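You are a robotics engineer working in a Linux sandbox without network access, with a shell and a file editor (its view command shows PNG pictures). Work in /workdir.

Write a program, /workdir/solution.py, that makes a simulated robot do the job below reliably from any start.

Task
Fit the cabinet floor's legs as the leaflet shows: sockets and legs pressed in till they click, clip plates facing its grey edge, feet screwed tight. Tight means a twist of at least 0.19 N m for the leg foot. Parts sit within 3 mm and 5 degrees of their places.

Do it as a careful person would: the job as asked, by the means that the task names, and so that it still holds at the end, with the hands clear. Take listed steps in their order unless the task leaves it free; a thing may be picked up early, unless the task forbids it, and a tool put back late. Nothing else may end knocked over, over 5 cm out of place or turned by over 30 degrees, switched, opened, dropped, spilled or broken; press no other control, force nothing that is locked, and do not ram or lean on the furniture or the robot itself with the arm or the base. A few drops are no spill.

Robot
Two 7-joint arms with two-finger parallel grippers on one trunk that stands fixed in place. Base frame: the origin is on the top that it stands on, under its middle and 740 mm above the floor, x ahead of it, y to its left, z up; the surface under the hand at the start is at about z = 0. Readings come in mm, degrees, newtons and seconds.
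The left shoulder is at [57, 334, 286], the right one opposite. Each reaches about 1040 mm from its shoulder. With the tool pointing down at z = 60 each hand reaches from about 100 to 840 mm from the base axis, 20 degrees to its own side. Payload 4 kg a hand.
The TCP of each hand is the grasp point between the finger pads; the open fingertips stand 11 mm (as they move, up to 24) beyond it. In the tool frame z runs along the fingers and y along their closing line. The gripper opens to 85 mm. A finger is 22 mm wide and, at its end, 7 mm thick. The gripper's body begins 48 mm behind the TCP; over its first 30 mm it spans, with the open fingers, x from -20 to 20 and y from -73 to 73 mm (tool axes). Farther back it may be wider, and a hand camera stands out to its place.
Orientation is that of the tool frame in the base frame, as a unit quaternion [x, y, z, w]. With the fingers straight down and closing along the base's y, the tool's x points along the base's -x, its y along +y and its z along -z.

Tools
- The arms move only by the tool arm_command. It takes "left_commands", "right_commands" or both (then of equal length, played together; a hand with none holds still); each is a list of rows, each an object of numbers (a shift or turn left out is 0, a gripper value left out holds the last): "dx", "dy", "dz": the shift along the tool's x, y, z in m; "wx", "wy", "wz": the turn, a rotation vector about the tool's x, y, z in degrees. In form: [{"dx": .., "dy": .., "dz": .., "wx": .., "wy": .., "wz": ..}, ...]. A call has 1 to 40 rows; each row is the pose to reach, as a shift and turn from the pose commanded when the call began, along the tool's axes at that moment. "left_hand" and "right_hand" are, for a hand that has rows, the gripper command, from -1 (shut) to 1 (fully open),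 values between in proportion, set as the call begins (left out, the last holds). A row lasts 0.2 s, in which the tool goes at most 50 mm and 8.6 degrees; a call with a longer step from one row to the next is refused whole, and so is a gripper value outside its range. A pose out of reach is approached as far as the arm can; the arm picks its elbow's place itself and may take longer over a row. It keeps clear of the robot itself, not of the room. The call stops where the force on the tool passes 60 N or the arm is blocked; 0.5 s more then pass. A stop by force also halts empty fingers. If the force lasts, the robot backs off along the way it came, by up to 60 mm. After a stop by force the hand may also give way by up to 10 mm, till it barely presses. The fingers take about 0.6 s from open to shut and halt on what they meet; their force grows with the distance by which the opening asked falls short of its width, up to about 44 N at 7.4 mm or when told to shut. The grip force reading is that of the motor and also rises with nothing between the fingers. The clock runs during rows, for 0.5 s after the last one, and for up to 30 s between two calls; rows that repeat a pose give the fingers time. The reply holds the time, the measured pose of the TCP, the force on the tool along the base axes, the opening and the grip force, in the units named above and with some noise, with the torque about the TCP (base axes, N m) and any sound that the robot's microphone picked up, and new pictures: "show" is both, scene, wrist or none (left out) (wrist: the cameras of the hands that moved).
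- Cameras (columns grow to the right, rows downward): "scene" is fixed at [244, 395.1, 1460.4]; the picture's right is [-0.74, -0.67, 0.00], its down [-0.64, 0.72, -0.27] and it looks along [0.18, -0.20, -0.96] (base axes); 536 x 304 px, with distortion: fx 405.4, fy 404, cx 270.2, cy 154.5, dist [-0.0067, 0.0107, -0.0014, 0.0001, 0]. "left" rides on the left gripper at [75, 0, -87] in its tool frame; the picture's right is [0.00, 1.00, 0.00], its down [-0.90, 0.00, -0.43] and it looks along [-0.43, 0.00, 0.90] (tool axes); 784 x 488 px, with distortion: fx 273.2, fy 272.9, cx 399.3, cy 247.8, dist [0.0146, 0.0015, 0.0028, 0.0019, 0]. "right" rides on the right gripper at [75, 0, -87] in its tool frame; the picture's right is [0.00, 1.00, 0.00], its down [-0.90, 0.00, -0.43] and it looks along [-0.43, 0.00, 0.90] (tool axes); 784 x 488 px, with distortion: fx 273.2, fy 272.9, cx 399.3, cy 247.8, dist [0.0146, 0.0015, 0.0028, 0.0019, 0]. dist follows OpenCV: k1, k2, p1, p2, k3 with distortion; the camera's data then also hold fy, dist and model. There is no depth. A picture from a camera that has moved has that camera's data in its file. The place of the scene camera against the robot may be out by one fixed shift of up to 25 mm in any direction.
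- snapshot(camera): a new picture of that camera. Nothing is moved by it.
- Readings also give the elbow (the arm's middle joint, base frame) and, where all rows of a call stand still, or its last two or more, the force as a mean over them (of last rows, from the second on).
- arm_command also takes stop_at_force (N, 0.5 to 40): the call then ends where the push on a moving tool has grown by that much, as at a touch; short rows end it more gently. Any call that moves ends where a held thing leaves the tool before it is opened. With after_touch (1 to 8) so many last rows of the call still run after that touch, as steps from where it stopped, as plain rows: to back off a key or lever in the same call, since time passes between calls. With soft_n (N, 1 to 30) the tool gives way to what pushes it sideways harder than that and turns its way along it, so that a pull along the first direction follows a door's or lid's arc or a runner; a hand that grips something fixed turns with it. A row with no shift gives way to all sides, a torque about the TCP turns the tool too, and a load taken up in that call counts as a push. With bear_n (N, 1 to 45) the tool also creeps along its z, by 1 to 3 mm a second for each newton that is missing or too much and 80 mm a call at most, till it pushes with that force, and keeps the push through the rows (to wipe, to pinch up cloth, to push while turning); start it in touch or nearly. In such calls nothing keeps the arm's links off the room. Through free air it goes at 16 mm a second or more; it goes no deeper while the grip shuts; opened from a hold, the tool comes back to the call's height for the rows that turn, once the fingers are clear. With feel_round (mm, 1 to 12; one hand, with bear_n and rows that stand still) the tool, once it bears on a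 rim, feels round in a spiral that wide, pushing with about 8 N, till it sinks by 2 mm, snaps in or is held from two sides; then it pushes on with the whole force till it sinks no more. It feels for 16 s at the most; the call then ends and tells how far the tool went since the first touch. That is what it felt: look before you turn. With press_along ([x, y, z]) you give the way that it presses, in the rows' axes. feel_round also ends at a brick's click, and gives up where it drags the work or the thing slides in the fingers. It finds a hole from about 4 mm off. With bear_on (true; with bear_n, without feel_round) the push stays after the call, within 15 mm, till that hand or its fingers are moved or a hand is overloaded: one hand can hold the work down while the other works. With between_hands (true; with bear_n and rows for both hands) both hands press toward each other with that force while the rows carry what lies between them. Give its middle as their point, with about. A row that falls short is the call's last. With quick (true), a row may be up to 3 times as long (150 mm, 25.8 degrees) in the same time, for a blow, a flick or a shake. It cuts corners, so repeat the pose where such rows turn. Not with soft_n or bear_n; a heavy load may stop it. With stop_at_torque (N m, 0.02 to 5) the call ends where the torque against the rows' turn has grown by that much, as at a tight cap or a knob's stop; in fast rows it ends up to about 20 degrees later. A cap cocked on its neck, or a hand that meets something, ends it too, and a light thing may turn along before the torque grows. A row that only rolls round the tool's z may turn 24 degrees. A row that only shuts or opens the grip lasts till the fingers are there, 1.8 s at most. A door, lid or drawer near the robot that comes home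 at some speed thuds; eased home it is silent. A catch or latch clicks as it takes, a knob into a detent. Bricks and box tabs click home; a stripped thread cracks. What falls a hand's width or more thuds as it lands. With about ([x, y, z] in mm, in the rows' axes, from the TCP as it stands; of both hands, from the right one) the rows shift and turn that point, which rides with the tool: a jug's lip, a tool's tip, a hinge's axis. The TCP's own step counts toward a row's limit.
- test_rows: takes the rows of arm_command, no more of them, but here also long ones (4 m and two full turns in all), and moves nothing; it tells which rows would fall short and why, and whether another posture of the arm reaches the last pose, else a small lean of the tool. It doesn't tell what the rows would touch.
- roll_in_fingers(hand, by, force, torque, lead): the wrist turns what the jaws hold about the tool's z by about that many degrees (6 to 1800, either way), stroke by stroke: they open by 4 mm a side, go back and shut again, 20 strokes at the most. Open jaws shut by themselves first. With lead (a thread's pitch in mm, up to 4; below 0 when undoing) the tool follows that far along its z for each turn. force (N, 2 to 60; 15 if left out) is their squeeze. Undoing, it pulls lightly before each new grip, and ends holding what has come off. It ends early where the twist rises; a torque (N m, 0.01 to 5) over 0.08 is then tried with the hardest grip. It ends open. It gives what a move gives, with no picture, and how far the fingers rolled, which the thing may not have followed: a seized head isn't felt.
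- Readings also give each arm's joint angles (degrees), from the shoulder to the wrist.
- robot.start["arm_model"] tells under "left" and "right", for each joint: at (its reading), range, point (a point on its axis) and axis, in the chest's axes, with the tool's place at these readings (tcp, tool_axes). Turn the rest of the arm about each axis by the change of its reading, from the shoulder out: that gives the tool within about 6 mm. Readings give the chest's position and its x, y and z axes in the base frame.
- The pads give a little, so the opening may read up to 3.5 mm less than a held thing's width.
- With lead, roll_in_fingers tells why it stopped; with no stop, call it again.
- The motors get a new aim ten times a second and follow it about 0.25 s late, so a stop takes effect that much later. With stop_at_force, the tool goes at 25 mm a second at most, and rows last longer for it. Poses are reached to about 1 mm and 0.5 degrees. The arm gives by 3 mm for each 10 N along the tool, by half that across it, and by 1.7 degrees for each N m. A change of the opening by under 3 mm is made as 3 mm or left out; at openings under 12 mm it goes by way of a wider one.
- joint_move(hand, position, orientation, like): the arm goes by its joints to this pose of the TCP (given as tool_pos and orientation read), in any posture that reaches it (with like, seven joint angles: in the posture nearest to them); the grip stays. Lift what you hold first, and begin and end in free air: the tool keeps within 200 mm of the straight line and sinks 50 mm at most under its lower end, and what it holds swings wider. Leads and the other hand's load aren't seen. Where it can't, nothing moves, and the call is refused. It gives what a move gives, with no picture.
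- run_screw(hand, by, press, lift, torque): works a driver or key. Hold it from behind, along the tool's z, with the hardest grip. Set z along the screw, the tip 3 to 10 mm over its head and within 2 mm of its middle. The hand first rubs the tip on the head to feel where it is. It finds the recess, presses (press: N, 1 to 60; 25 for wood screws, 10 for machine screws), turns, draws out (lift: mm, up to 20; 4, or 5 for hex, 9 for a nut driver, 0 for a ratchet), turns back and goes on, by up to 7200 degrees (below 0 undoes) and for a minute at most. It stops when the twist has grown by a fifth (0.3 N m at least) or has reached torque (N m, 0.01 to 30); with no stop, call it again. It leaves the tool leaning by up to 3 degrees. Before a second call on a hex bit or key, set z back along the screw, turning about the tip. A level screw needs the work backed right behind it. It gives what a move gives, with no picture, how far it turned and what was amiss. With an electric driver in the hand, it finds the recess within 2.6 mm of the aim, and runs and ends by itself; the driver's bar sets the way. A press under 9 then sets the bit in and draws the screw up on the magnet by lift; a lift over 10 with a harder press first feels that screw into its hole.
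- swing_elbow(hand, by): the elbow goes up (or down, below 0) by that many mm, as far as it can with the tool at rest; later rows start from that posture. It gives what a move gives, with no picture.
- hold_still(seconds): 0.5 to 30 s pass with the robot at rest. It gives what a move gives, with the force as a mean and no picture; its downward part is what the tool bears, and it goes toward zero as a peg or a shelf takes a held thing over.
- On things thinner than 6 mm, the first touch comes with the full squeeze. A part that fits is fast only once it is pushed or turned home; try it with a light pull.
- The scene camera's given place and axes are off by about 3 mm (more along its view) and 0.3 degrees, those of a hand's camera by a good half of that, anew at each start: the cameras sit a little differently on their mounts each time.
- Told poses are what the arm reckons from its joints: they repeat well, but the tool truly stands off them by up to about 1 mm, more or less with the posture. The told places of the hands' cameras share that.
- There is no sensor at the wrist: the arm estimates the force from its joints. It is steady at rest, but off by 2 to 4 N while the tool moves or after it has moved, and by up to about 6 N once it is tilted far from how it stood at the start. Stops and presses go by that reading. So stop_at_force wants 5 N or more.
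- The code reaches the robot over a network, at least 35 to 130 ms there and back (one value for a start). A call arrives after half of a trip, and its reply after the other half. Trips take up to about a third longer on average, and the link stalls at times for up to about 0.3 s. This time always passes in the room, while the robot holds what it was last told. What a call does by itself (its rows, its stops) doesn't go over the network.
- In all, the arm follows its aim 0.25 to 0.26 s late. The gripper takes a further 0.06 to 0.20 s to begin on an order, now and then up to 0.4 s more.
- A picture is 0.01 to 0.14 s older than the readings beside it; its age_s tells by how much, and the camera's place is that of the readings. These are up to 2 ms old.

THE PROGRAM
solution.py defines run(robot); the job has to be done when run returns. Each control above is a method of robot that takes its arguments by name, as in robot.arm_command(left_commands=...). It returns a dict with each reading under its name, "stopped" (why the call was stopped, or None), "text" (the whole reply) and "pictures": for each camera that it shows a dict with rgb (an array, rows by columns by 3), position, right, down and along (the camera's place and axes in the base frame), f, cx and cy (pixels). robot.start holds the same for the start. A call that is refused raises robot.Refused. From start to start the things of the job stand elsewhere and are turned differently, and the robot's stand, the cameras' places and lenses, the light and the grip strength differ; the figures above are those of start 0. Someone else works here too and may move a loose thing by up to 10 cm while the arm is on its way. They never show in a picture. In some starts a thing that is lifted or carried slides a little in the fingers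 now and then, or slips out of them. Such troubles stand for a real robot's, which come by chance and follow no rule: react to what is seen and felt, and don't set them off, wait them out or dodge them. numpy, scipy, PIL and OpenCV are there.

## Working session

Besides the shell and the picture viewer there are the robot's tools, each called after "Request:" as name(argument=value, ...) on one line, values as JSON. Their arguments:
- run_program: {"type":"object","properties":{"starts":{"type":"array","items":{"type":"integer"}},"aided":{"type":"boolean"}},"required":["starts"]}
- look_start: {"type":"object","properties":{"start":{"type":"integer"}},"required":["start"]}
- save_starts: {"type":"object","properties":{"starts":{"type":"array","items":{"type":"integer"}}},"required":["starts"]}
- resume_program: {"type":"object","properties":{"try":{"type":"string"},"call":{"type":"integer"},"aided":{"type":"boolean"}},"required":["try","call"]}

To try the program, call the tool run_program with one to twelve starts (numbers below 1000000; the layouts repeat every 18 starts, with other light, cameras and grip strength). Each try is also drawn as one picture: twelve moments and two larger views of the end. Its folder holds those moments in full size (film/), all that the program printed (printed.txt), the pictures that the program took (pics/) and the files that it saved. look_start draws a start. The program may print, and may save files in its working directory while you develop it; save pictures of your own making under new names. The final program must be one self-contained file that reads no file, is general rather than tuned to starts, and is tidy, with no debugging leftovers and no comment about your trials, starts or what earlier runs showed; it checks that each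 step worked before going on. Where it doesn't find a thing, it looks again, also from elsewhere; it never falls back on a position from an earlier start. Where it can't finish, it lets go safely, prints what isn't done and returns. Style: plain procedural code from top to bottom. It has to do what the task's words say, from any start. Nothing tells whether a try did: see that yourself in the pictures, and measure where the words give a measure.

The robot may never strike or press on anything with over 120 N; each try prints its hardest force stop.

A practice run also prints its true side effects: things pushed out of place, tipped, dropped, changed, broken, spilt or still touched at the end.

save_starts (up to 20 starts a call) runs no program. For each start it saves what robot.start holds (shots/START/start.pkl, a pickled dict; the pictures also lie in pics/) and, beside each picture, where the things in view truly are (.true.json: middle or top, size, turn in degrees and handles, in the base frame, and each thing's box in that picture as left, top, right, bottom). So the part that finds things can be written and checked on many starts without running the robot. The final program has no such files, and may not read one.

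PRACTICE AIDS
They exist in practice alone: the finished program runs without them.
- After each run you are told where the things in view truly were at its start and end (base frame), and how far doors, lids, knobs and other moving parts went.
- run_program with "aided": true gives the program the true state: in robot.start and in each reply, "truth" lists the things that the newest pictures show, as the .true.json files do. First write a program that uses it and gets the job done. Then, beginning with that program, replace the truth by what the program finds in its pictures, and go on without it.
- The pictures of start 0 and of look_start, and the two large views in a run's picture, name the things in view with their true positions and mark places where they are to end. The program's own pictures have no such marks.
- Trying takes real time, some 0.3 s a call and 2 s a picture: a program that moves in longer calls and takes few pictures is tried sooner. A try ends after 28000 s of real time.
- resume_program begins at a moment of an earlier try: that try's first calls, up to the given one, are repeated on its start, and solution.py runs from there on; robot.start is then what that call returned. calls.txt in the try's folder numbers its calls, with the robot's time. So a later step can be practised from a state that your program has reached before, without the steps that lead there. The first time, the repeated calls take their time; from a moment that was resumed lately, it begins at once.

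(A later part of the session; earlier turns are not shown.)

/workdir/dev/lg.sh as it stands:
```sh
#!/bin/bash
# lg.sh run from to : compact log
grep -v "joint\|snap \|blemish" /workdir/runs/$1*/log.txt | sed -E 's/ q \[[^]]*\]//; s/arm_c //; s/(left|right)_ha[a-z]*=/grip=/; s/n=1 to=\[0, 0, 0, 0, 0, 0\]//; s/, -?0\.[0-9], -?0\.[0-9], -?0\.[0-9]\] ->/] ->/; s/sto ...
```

View /workdir/start0/pics/000_scene.png

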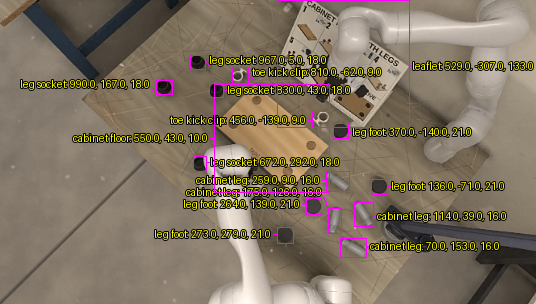

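```bash
cd /workdir && dev/lg.sh 020 1 150 200
```

```text
1 t1 l n=2 to=[0.0, 0.0, -34.2] -> [422.0, 182.8, 359.9] F [0.6, -0.8, -1.1] gap 85.2  
2 t2 r n=1 to=[0.0, 0.0, -16.0] -> [473.6, -266.2, 360.1] F [0.9, -1.1, -0.1] gap 85.2  
   # front [258.0, 146.0] 0.0 share 0.63 merit 0.61
   # front [264.0, 146.0] 180.0 share 1.00 merit 1.18
   # board [263.2, 147.5] 179.98 err[0.2, -2.5],-0.0 share 1.00 True
   # leaflet ([506.8, 15.3], 178.5) share 0.76 true ([506.6, 66.4], 178.0)
   #   seen foot[107.0, -163.3, 20.5] m1.30 err[-2.0, -3.3, 0.0],0
   #   seen foot[158.8, -322.6, 20.5] m1.73 err[-1.2, -1.6, 0.0],0
   #   seen socket[426.1, 121.2, 18.2] m1.50 err[-1.9, -1.8, 0.0],0
   #   seen foot[420.9, -271.3, 20.5] m1.68 err[-2.1, -2.3, 0.0],0
   #   seen socket[172.8, 421.6, 18.2] m1.61 err[-0.2, -3.4, 0.0],0
   #   seen clip[354.1, 460.2, 9.0] yaw-109.0 m1.36 err[-0.2, -2.0, 0.0],-1
   #   seen socket[159.5, 528.1, 18.2] m1.52 err[-0.5, -3.9, 0.0],0
   #   seen clip[284.6, 531.9, 9.0] yaw127.1 m1.19 err[0.2, -3.0, 0.0],1
   #   seen foot[343.2, -153.8, 20.5] m1.62 err[-1.8, -1.8, 0.0],0
   #   seen leg[451.0, 13.0, 16.0] tilt90>-97 m1.55 err[-0.0, -3.0, 0.0],-1
   #   seen leg[236.6, -240.6, 16.0] tilt90>18 m1.57 err[-0.4, -2.6, 0.0],1
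   #   seen leg[341.2, -329.8, 16.0] tilt90>107 m1.71 err[-1.8, -1.8, 0.0],-1
   #   seen leg[282.1, -123.7, 16.0] tilt90>-83 m1.56 err[-0.9, -1.7, 0.0],-1
   # board [263.9, 147.9] 179.91 err[0.9, -2.1],-0.1 share 0.99 True
   # mount left [0.43, 1.1, -0.17] [-0.02, 0.17, -0.14] share 0.99 board [264.0, 149.6] -179.89 err[1.0, -0.4],0.1
   # board [263.1, 147.8] 179.77 err[0.1, -2.2],-0.2 share 0.98 True
   # mount right [1.24, 0.95, 1.23] [-0.11, -0.01, -0.15] share 0.99 board [264.7, 149.0] 179.92 err[1.7, -1.0],-0.1
   # board [265.0, 148.8] 179.93 err[2.0, -1.2],-0.1 share 1.00 True
   #   seen socket[429.0, 122.5, 18.2] m1.72 err[1.0, -0.5, 0.0],0
   #   seen foot[107.5, -162.4, 20.5] m1.17 err[-1.5, -2.4, 0.0],0
   #   seen clip[356.6, 461.6, 9.0] yaw-109.1 m1.25 err[2.3, -0.5, 0.0],-1
   #   seen socket[-9.7, 239.2, 18.2] m1.53 err[2.3, -1.8, 0.0],0
   #   seen leg[284.5, -123.7, 16.0] tilt90>-81 m1.41 err[1.5, -1.7, 0.0],1
   #   seen leg[554.6, 277.5, 16.0] tilt90>33 m1.03 err[126.6, 154.5, -2.2],0 WRONGKIND
## pick_up right socket[429.0, 122.5, 18.2] m1.72 err[1.0, -0.5, 0.0],0 lean 0 width 41
32 t82 r grip=0.34  -> [429.4, 122.8, 124.8] F [-1.5, -1.1, 1.5] gap 57.1  
   # board [264.0, 148.5] 179.87 err[1.0, -1.5],-0.1 share 0.88 True
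   #   seen socket[428.5, 122.6, 18.2] m1.69 err[0.5, -0.4, 0.0],0
   #   seen leg[452.0, 14.5, 16.0] tilt90>-96 m1.51 err[1.0, -1.5, 0.0],-0
34 t86 r n=1 to=[-0.4, 0.4, 15.0] -> [428.4, 123.0, 109.7] F [-0.2, 0.1, 2.3] gap 57.1  
35 t89 r stop_at_=10 n=14 to=[0.0, 0.0, 70.0] -> [428.2, 122.2, 39.3] F [0.1, -0.6, 2.5] gap 57.1  
   # refit pick_up socket[428.2, 122.9, 17.2] m1.69 err[0.2, -0.1, -1.1],0 moved [-0.3, 0.3, -1.1] turned [0.0, 0.0, 0.0] share 0.70
37 t91 r grip=-1.0  -> [428.3, 122.4, 39.4] F [0.1, -1.1, 2.0] gap 42.0  
38 t92 r n=3 to=[0.0, 0.0, -75.0] -> [428.1, 122.1, 113.9] F [-0.7, -0.5, -0.1] gap 42.0  
## -> pick_up OK
## put_down right socket [0, 1, 2, 3]
   # refit check_hold socket[328.4, 283.5, 87.5] m1.69 err[-0.6, -0.5, -1.5],0 moved [-0.5, 0.4, -0.4] turned [0.1, 0.4, -0.0] share 0.65
   # board [263.8, 149.3] 179.84 err[0.8, -0.7],-0.2 share 0.82 True
41 t95 r n=3 to=[-0.4, -0.6, 44.0] -> [329.7, 283.8, 66.6] F [-0.8, -0.1, 2.3] gap 42.0  
42 t98 r stop_at_=8 n=11 to=[-0.0, -0.0, 20.1] -> [330.0, 284.6, 50.7] F [-1.8, -0.7, 7.2] gap 42.0  
   # let go at 2 lower face 10.2
43 t99 r grip=0.34  -> [330.0, 284.5, 50.7] F [-0.9, -0.1, 1.6] gap 56.9  
44 t101 r n=4 to=[0.1, 0.0, -90.0] -> [329.5, 284.0, 136.0] F [-1.4, 0.8, 0.5] gap 56.9  
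## -> put_down OK
## press_home socket hole 2
   # board [264.1, 149.7] 179.74 err[1.1, -0.3],-0.3 share 0.79 True
47 t103 r grip=-0.3  -> [328.6, 284.1, 116.1] F [-0.4, 0.0, 1.1] gap 29.5  
48 t104 r n=3 to=[0.4, -0.4, 32.0] -> [329.9, 284.0, 84.2] F [0.6, 0.5, 1.1] gap 29.5  
49 t106 r stop_at_=8 n=7 to=[0.0, 0.0, 21.0] -> [329.8, 284.5, 71.1] F [-0.7, -0.7, 3.1] gap 29.5  ['TOUCH']
50 t108 r n=4 to=[-0.0, -0.0, 6.0] -> [329.9, 284.8, 70.9] F [-2.1, -3.4, 10.3] gap 30.0  
51 t109 r n=4 to=[-0.0, -0.0, 6.0] -> [330.1, 285.0, 70.7] F [-3.4, -5.5, 18.2] gap 30.5  
52 t111 r n=4 to=[-0.0, -0.0, 6.0] -> [329.9, 285.3, 70.7] F [-2.8, -8.2, 25.7] gap 28.3  
53 t112 r n=4 to=[-0.0, -0.0, 6.0] -> [329.9, 284.9, 69.8] F [-4.8, -12.2, 33.5] gap 29.3  ['heard: snap']
54 t113 r n=3 to=[-0.0, 0.2, -74.1] -> [329.6, 284.2, 116.8] F [0.4, -0.1, -0.2] gap 30.0  ['the held thing left the tool; the commanded pose is now the measured one']
## -> press_home OK
## pick_up right socket[-9.7, 239.2, 18.2] m1.53 err[2.3, -1.8, 0.0],0 lean 15 width 41
60 t130 r grip=0.34  -> [-13.6, 225.5, 125.8] F [-0.4, 0.1, 2.3] gap 56.9  
   # board [265.6, 149.2] -179.83 err[2.6, -0.8],0.2 share 0.75 True
   #   seen socket[-11.3, 239.6, 18.2] m1.66 err[0.7, -1.4, 0.0],0
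62 t132 r n=1 to=[2.0, 1.6, 14.8] -> [-14.2, 228.0, 110.8] F [-1.7, 0.0, 2.4] gap 56.9  
63 t136 r stop_at_=10 n=14 to=[9.1, -0.0, 69.4] -> [-12.2, 237.1, 41.2] F [-0.9, -0.8, 2.9] gap 56.9  
   # refit pick_up socket[-11.5, 240.9, 17.5] m1.66 err[0.5, -0.1, -0.8],0 moved [-0.2, 1.3, -0.8] turned [0.0, 0.0, 0.0] share 0.63
65 t138 r grip=-1.0  -> [-12.1, 237.0, 41.5] F [-1.0, -1.0, 3.0] gap 40.8  
66 t139 r n=3 to=[-19.4, -0.0, -72.4] -> [-12.1, 237.3, 116.9] F [-0.4, 1.0, 0.8] gap 40.8  
## -> pick_up OK
## put_down right socket [0, 1, 3]
   # refit check_hold socket[201.6, 13.5, 87.1] m1.66 err[0.6, -0.5, -1.9],0 moved [-0.1, -0.1, -1.1] turned [0.0, 0.0, 0.0] share 0.54
   # board [264.3, 149.5] 180.00 err[1.3, -0.5],-0.0 share 0.89 True
70 t146 r n=3 to=[13.2, -0.4, 41.9] -> [196.1, 16.2, 68.0] F [0.6, -0.5, 1.7] gap 40.8  
71 t149 r stop_at_=8 n=10 to=[5.2, 0.0, 19.1] -> [196.2, 16.3, 53.6] F [0.4, 0.0, 3.1] gap 40.8  ['TOUCH']
   # let go at 1 lower face 11.3
72 t150 r grip=0.34  -> [196.2, 16.3, 53.5] F [0.1, 0.5, 2.4] gap 56.4  
73 t151 r n=4 to=[-23.5, -0.0, -86.9] -> [195.6, 16.2, 143.4] F [0.3, 0.6, 0.7] gap 56.9  
## -> put_down OK
## press_home socket hole 1
   # board [264.5, 149.8] 179.84 err[1.5, -0.2],-0.2 share 0.81 True
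76 t154 r grip=-0.3  -> [198.8, 14.5, 116.1] F [-0.7, -0.1, 1.3] gap 29.5  
77 t155 r n=3 to=[0.4, -0.0, 32.0] -> [198.9, 14.4, 83.8] F [-1.1, -0.1, 2.0] gap 29.5  
78 t156 r n=2 to=[0.4, 0.4, -0.4] -> [199.4, 16.1, 85.1] F [-1.6, -0.1, 1.4] gap 29.5  
79 t157 r n=2 to=[-0.8, -0.8, 0.9] -> [198.9, 14.6, 84.0] F [-0.7, 0.4, 2.4] gap 29.5  
80 t159 r stop_at_=8 n=7 to=[0.0, -0.0, 20.8] -> [199.4, 14.5, 71.3] F [1.2, 0.0, 3.3] gap 29.5  ['TOUCH']
81 t160 r n=3 to=[-0.0, 0.0, 6.0] -> [199.5, 14.8, 71.0] F [1.5, -2.8, 16.1] gap 30.0  
82 t161 r n=3 to=[-0.0, 0.0, 6.0] -> [199.8, 14.7, 69.8] F [0.9, -5.7, 27.8] gap 30.7  ['heard: snap']
83 t162 r n=3 to=[0.8, -0.2, -61.9] -> [198.4, 14.6, 121.7] F [0.0, -0.4, -1.1] gap 29.5  
## -> press_home OK
## pick_up right socket[172.8, 421.6, 18.2] m1.61 err[-0.2, -3.4, 0.0],0 lean 30 width 41
86 t173 r grip=0.34  -> [192.2, 402.4, 124.8] F [-1.5, 0.7, 1.6] gap 56.9  
   # board [265.8, 148.6] 179.88 err[2.8, -1.4],-0.1 share 0.81 True
   #   seen socket[174.8, 423.5, 18.2] m1.52 err[1.8, -1.5, 0.0],0
   #   seen socket[161.4, 530.6, 18.2] m1.26 err[1.4, -1.4, 0.0],0
88 t175 r n=1 to=[4.0, -2.5, 14.7] -> [190.6, 406.8, 109.8] F [-2.0, 2.1, 1.1] gap 56.9  
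89 t178 r stop_at_=10 n=14 to=[18.1, -0.0, 67.6] -> [177.6, 419.8, 41.9] F [-0.4, -0.5, 3.1] gap 56.9  
   # refit pick_up socket[174.4, 424.3, 17.7] m1.52 err[64.4, -10.7, -0.6],0 moved [-0.3, 0.8, -0.6] turned [0.0, 0.0, 0.0] share 0.15
91 t179 r grip=0.34  -> [178.3, 419.9, 42.4] F [-0.6, -0.2, 3.5] gap 56.9  
92 t181 r n=3 to=[-22.0, 0.0, -82.1] -> [194.1, 404.3, 124.3] F [-1.6, 0.1, 2.2] gap 56.9  
## -> pick_up FAILED
## pick_up right socket[174.8, 423.5, 18.2] m1.52 err[64.8, -11.5, 0.0],0 lean 30 width 41
94 t182 r grip=0.34  -> [194.1, 404.4, 124.2] F [-1.8, -0.1, 1.8] gap 56.9  
   # board [266.2, 148.8] 179.92 err[3.2, -1.2],-0.1 share 0.95 True
   #   seen socket[110.9, 434.2, 18.2] m1.31 err[0.9, -0.8, 0.0],0
   #   seen socket[161.5, 530.9, 18.2] m1.28 err[1.5, -1.1, 0.0],0
## -> pick_up FAILED
## pick_up left socket[161.5, 530.9, 18.2] m1.28 err[1.5, -1.1, 0.0],0 lean 15 width 41
103 t205 l grip=0.34  -> [174.6, 534.7, 125.9] F [0.1, -0.2, -0.6] gap 57.1  
   # board [266.0, 150.1] -179.75 err[3.0, 0.1],0.2 share 0.99 True
   #   seen socket[160.3, 532.8, 18.2] m1.66 err[0.3, 0.8, 0.0],0
   #   seen socket[109.9, 434.4, 18.2] m1.04 err[-0.1, -0.6, 0.0],0
105 t207 l n=1 to=[1.2, -2.1, 15.0] -> [171.9, 535.4, 111.1] F [0.0, -1.4, 0.2] gap 57.1  
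106 t210 l stop_at_=10 n=14 to=[9.1, 0.0, 69.4] -> [162.5, 533.2, 41.6] F [0.4, 0.0, -0.5] gap 57.1  
   # refit pick_up socket[158.5, 532.4, 16.6] m1.66 err[-1.5, 0.4, -1.7],0 moved [-1.8, -0.4, -1.7] turned [0.0, 0.0, 0.0] share 0.65
108 t212 l grip=-1.0  -> [162.7, 533.3, 41.9] F [0.3, 0.3, 0.0] gap 40.8  
109 t213 l n=3 to=[-19.4, 0.0, -72.4] -> [163.0, 532.9, 117.1] F [0.4, -1.9, -1.1] gap 40.8  
## -> pick_up OK
## put_down left socket [0, 3]
   # refit check_hold socket[332.0, 15.4, 89.5] m1.66 err[-0.0, -0.6, -0.5],0 moved [0.5, 0.2, 0.8] turned [-0.3, 0.3, -0.0] share 0.70
   # board [263.3, 149.6] -179.69 err[0.3, -0.4],0.3 share 0.69 True
113 t221 l n=3 to=[9.4, -1.6, 43.1] -> [332.2, 18.8, 69.1] F [0.7, -1.5, 0.1] gap 40.8  
114 t222 l n=2 to=[-0.7, 0.5, -0.3] -> [332.2, 17.7, 70.3] F [1.2, -1.0, 0.0] gap 40.8  
115 t223 l n=2 to=[0.4, -0.3, 0.7] -> [332.1, 17.8, 69.0] F [0.9, -1.2, -0.5] gap 40.8  
116 t225 l stop_at_=8 n=10 to=[5.1, 0.0, 18.8] -> [331.6, 16.9, 53.8] F [-1.0, -1.4, 0.4] gap 40.8  ['TOUCH']
   # let go at 3 lower face 10.2
117 t226 l grip=0.34  -> [332.0, 17.0, 53.8] F [-0.3, -1.7, -0.3] gap 56.4  
118 t228 l n=3 to=[-23.2, 0.0, -87.0] -> [332.2, 17.3, 144.1] F [0.0, -1.0, 0.0] gap 56.4  
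## -> put_down OK
## press_home socket hole 3
   # board [264.0, 148.8] -179.69 err[1.0, -1.2],0.3 share 0.68 True
121 t232 l grip=-0.3  -> [329.2, 14.9, 116.4] F [-0.6, -0.3, -0.3] gap 29.5  
122 t233 l n=3 to=[0.8, 0.4, 32.0] -> [329.6, 14.1, 83.7] F [0.1, -0.3, 0.3] gap 29.5  
123 t235 l stop_at_=8 n=7 to=[-0.0, 0.0, 20.5] -> [329.6, 13.7, 72.1] F [0.4, -0.4, 0.8] gap 29.5  ['TOUCH']
124 t236 l n=3 to=[0.0, 0.0, 6.0] -> [329.8, 13.5, 71.8] F [-0.7, 0.0, 12.4] gap 29.5  
125 t238 l n=4 to=[0.0, 0.0, 6.0] -> [329.3, 13.7, 70.4] F [-3.0, 2.2, 21.6] gap 30.5  ['heard: snap']
126 t239 l n=3 to=[-0.1, -0.6, -61.1] -> [330.1, 14.6, 120.9] F [1.1, -1.5, -1.2] gap 29.5  
## -> press_home OK
## pick_up left socket[109.9, 434.4, 18.2] m1.04 err[-0.1, -0.6, 0.0],0 lean 45 width 41
130 t248 l grip=0.34  -> [137.9, 463.3, 119.1] F [-0.5, -1.2, 0.2] gap 56.4  
   # board [265.3, 151.8] -179.92 err[2.3, 1.8],0.1 share 0.60 True
   #   seen socket[111.2, 435.6, 18.2] m1.16 err[1.2, 0.6, 0.0],0
132 t249 l n=1 to=[6.9, 0.1, 12.6] -> [134.8, 459.8, 105.6] F [-0.5, -2.4, 0.2] gap 56.4  
133 t252 l stop_at_=10 n=14 to=[26.8, 0.0, 64.7] -> [116.0, 440.9, 40.5] F [-0.2, -0.5, 0.3] gap 56.4  
   # refit pick_up socket[108.5, 432.7, 18.2] m1.16 err[-1.5, -2.3, -0.0],0 moved [-2.7, -3.0, -0.0] turned [0.0, 0.0, 0.0] share 0.66
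135 t254 l grip=-1.0  -> [116.1, 440.9, 40.7] F [-0.3, -0.4, 0.5] gap 42.0  
136 t255 l n=3 to=[-53.0, 0.0, -53.0] -> [116.3, 440.9, 115.9] F [-1.4, -1.6, -0.4] gap 42.0  
## -> pick_up OK
## put_down left socket [0]
```

```bash
cd /workdir && cat dev/truth.py; cat tmp/r4.py; cat tmp/r1.py; cat tmp/v2.py; cat tmp/p1.py
```

```text
def true_part(t):
    kind=t['name'].split()[-1]; c=np.array(t['centre'],float); yaw=t['yaw']
    h=SHAPES[kind][-1][2]
    if kind=='leg' and t['tilt']>60: pose=shift(*c)@turn(2,yaw)@turn(1,90)@shift(0,0,-h/2)
    elif kind=='clip': pose=shift(*c)@turn(2,yaw-90)@shift(-7.5,0,-h/2)
    else: pose=shift(*c)@shift(0,0,-h/2)
    if abs(t['foot_top_z'][0])<0.6 and t['tilt']==0: pose[2,3]=0
    return {'kind':kind,'pose':pose,'tilt':t['tilt'],'hole':None}
def true_world(things):
    w={'parts':[]}
    for t in things:
        c=t['centre']
        if t['name']=='cabinet floor': w['board']=shift(c[0],c[1],0)@turn(2,t['yaw']-90)@shift(-7.2,0,0)
        elif t['name']=='leaflet': w['leaflet']=shift(c[0],c[1],0)@turn(2,t['yaw']-90)@shift(96.5,0,0)
        else: w['parts'].append(true_part(t))
    return w
def part_error(p,world):
    q=min(world['parts'],key=lambda q:length(middle(q)-middle(p)))
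    d=middle(p)-middle(q)
    ax=2 if q['kind']=='leg' else 0
    a=wrap(heading(p['pose'][:,ax])-heading(q['pose'][:,ax])) if p['kind']==q['kind'] and p['kind'] in('leg','clip') else 0
    return q,d,a
exec(open('/workdir/dev/replay.py').read())
rng=np.random.default_rng(0); errs=[]
opts=[((3,3,0,0,0,1),(0,)*6),((3,3,0.7,0,0,1),(0,)*6),((3,3,0.7,0,0,1),(0,0,0,.1,.1,.1)),((3,3,0.2,0,0,1),(0,0,0,.03,.03,.03)),((1.5,1.5,0.7,0,0,.4),(.4,.4,.4,.1,.1,.1))]
for run in sys.argv[1:]:
  for n,f,p,(step,nxt) in snaps(run):
    if not step.startswith(('put_down','press','screw')) : continue
    cell,hand,pic,shot=load_snap(f,p); tool=tool_now(cell,hand)
    if tool[2,3]>300: continue
    e=board_edges(cell,pic); row=[]
    for sp,cs in opts:
        m,_,share=fit_edges([(pic,e)],cell['board'],sp,cs); b=m@cell['board']
        holes=carry(b,np.c_[HOLES,[0]*4])[:,:2]; k=np.argmin(length(holes-tool[:2,3]))
        tr=[middle(q)[:2] for q in cell['_truth']['parts'] if q['kind']!='clip' and length(middle(q)[:2]-holes[k])<5 and (q['kind']=='socket' and middle(q)[2]<32 or q['kind']=='leg' and middle(q)[2]<70)]
        if tr: row.append([*(holes[k]-np.mean(tr,0)),b[2,3],share])
    if len(row)==len(opts):
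        errs.append(row)
        if step.startswith('put'): print(n,hand[0],step[:22],' | '.join('%4.1f %4.1f z%4.1f %.2f'%tuple(r) for r in row))
errs=np.array(errs); print(errs.mean(0).round(2)); print(errs.std(0).round(2))
exec(open('/workdir/dev/replay.py').read())
ims=[]
for n,f,p,(step,nxt) in snaps(sys.argv[1]):
    if 'check_hold' not in nxt: continue
    cell,hand,pic,shot=load_snap(f,p); part=cell['held'][hand]; tool=tool_now(cell,hand)
    seen=dict(part,pose=tool@part['in_hand'])
    e=shown(cell,pic,part_edges(seen,pic['pose'][:3,3]),[])
    im=overlay(shot,pic,[(e,(0,0,255)),(board_edges(cell,pic),(0,255,0))],(250,150,550,450),1); im=cv2.resize(im,None,fx=1.3,fy=1.3); cv2.putText(im,str(n),(4,16),0,0.6,(0,255,255),2); ims.append(im)
sheet(ims[:20],5,'tmp/m.png')
exec(open('/workdir/dev/lib.py').read())
E=[];T=[]
for s in STARTS:
    cell,st,truth=shot_cell(s,True)
    for cam in HANDS:
        cell['parts']=[]
        pic=develop(cell,cam,st['pictures'][cam]); t=time.time()
        f=find_parts(cell,pic,pic['pose'][:3,3],450,list(SHAPES)); T.append(time.time()-t)
        got=[]
        for p in f:
            q,d,a=part_error(p,truth); got.append(id(q))
            if length(d)>8 or abs(a)>6 or p['kind']!=q['kind']: print(s,cam,'BAD',p['kind'],q['kind'],middle(p).round(),d.round(1),round(a),p['debug'])
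            else: E.append((p['kind'],*d[:2],a,p['merit'],p['debug']))
        eye=pic['pose'][:3,3]
        for q in truth['parts']:
            m=middle(q)
            if id(q) not in got and length(m-eye)<1.6*eye[2] and in_view(cell,pic,m+grid([-30,0,30],[-30,0,30],0),4).all(): print(s,cam,'MISS',q['kind'],m.round())
print(np.mean(T),np.max(T))
for k in SHAPES:
    e=np.array([x[1:5] for x in E if x[0]==k]); print(k,len(e),e.mean(0).round(2),e.std(0).round(2),'min merit',e[:,3].min().round(2))
    print(sorted([x[5] for x in E if x[0]==k],key=lambda d:sum(d[0][1:])-(sum(d[1][1:]) if len(d)>1 else 0))[:4])
exec(open('/workdir/dev/lib.py').read())
def fake_go(cell,hand,goal):
    o=HANDS[hand=='left']
    if cell['busy']==o: fake_go(cell,o,rest_posture(cell,o))
    cell['busy']=hand
    way=find_way(cell,hand,goal)
    if way is None: print('[NO WAY]',end='')
    elif len(way)>2:
        extra=sum(travel_cost(a,b) for a,b in zip(way,way[1:]))-travel_cost(way[0],way[-1])
        print('[v%d+%d]'%(len(way)-2,extra),end='')
    cell['now'][hand+'_joint angles']=np.array(goal); return True
S.go_to=fake_go
for s in [int(a) for a in sys.argv[1:]] or STARTS:
    cell,st,truth=shot_cell(s); t0=time.time()
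    print('\n==',s,len(cell['parts']),end=' ')
    for h in HANDS: fold_away(cell,h)
    print([cell['rest'][h][0].round() for h in HANDS])
    for kind in PLACES:
        holes=list(PLACES[kind]); n=0
        while holes and loose_parts(cell,kind) and n<9:
            n+=1; t=time.time(); plan=plan_pick(cell,kind,holes)
            if plan is None: print(kind,'NO PLAN',[middle(p).round() for p in loose_parts(cell,kind)],holes,end=''); break
            hand,part,grip,width,joints=plan
            cell['now'][hand+'_finger_gap']=width+16
            fake_go(cell,hand,joints); forget(cell,part)
            lean=round(np.degrees(np.arctan2(grip[2,0],-grip[2,2])))
            cell['held'][hand]=dict(part,in_hand=np.linalg.inv(grip))
            for goals in goals_for(cell,kind,holes):
                c,stack,j,goal=plan_put(cell,hand,goals,np.linalg.inv(grip),width)
                if goal is not None: break
            fake_go(cell,hand,j); cell['held'][hand]=None
            print('%s:%s%+d>%s(%.0f,%.1fs)'%(kind[0],hand[0],lean,'STAGE' if goal[0] is None else goal[0],c,time.time()-t),end=' ')
            new={'kind':kind,'hole':goal[0],'pose':stack[1]@np.linalg.inv(grip)}
            cell['parts'].append(new)
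            if goal[0] is not None:
                holes.remove(goal[0])
                if kind=='foot': print('screw',[round(max(screwing_room(cell,h,new),-99)) for h in HANDS],end=' ')
        print()
```

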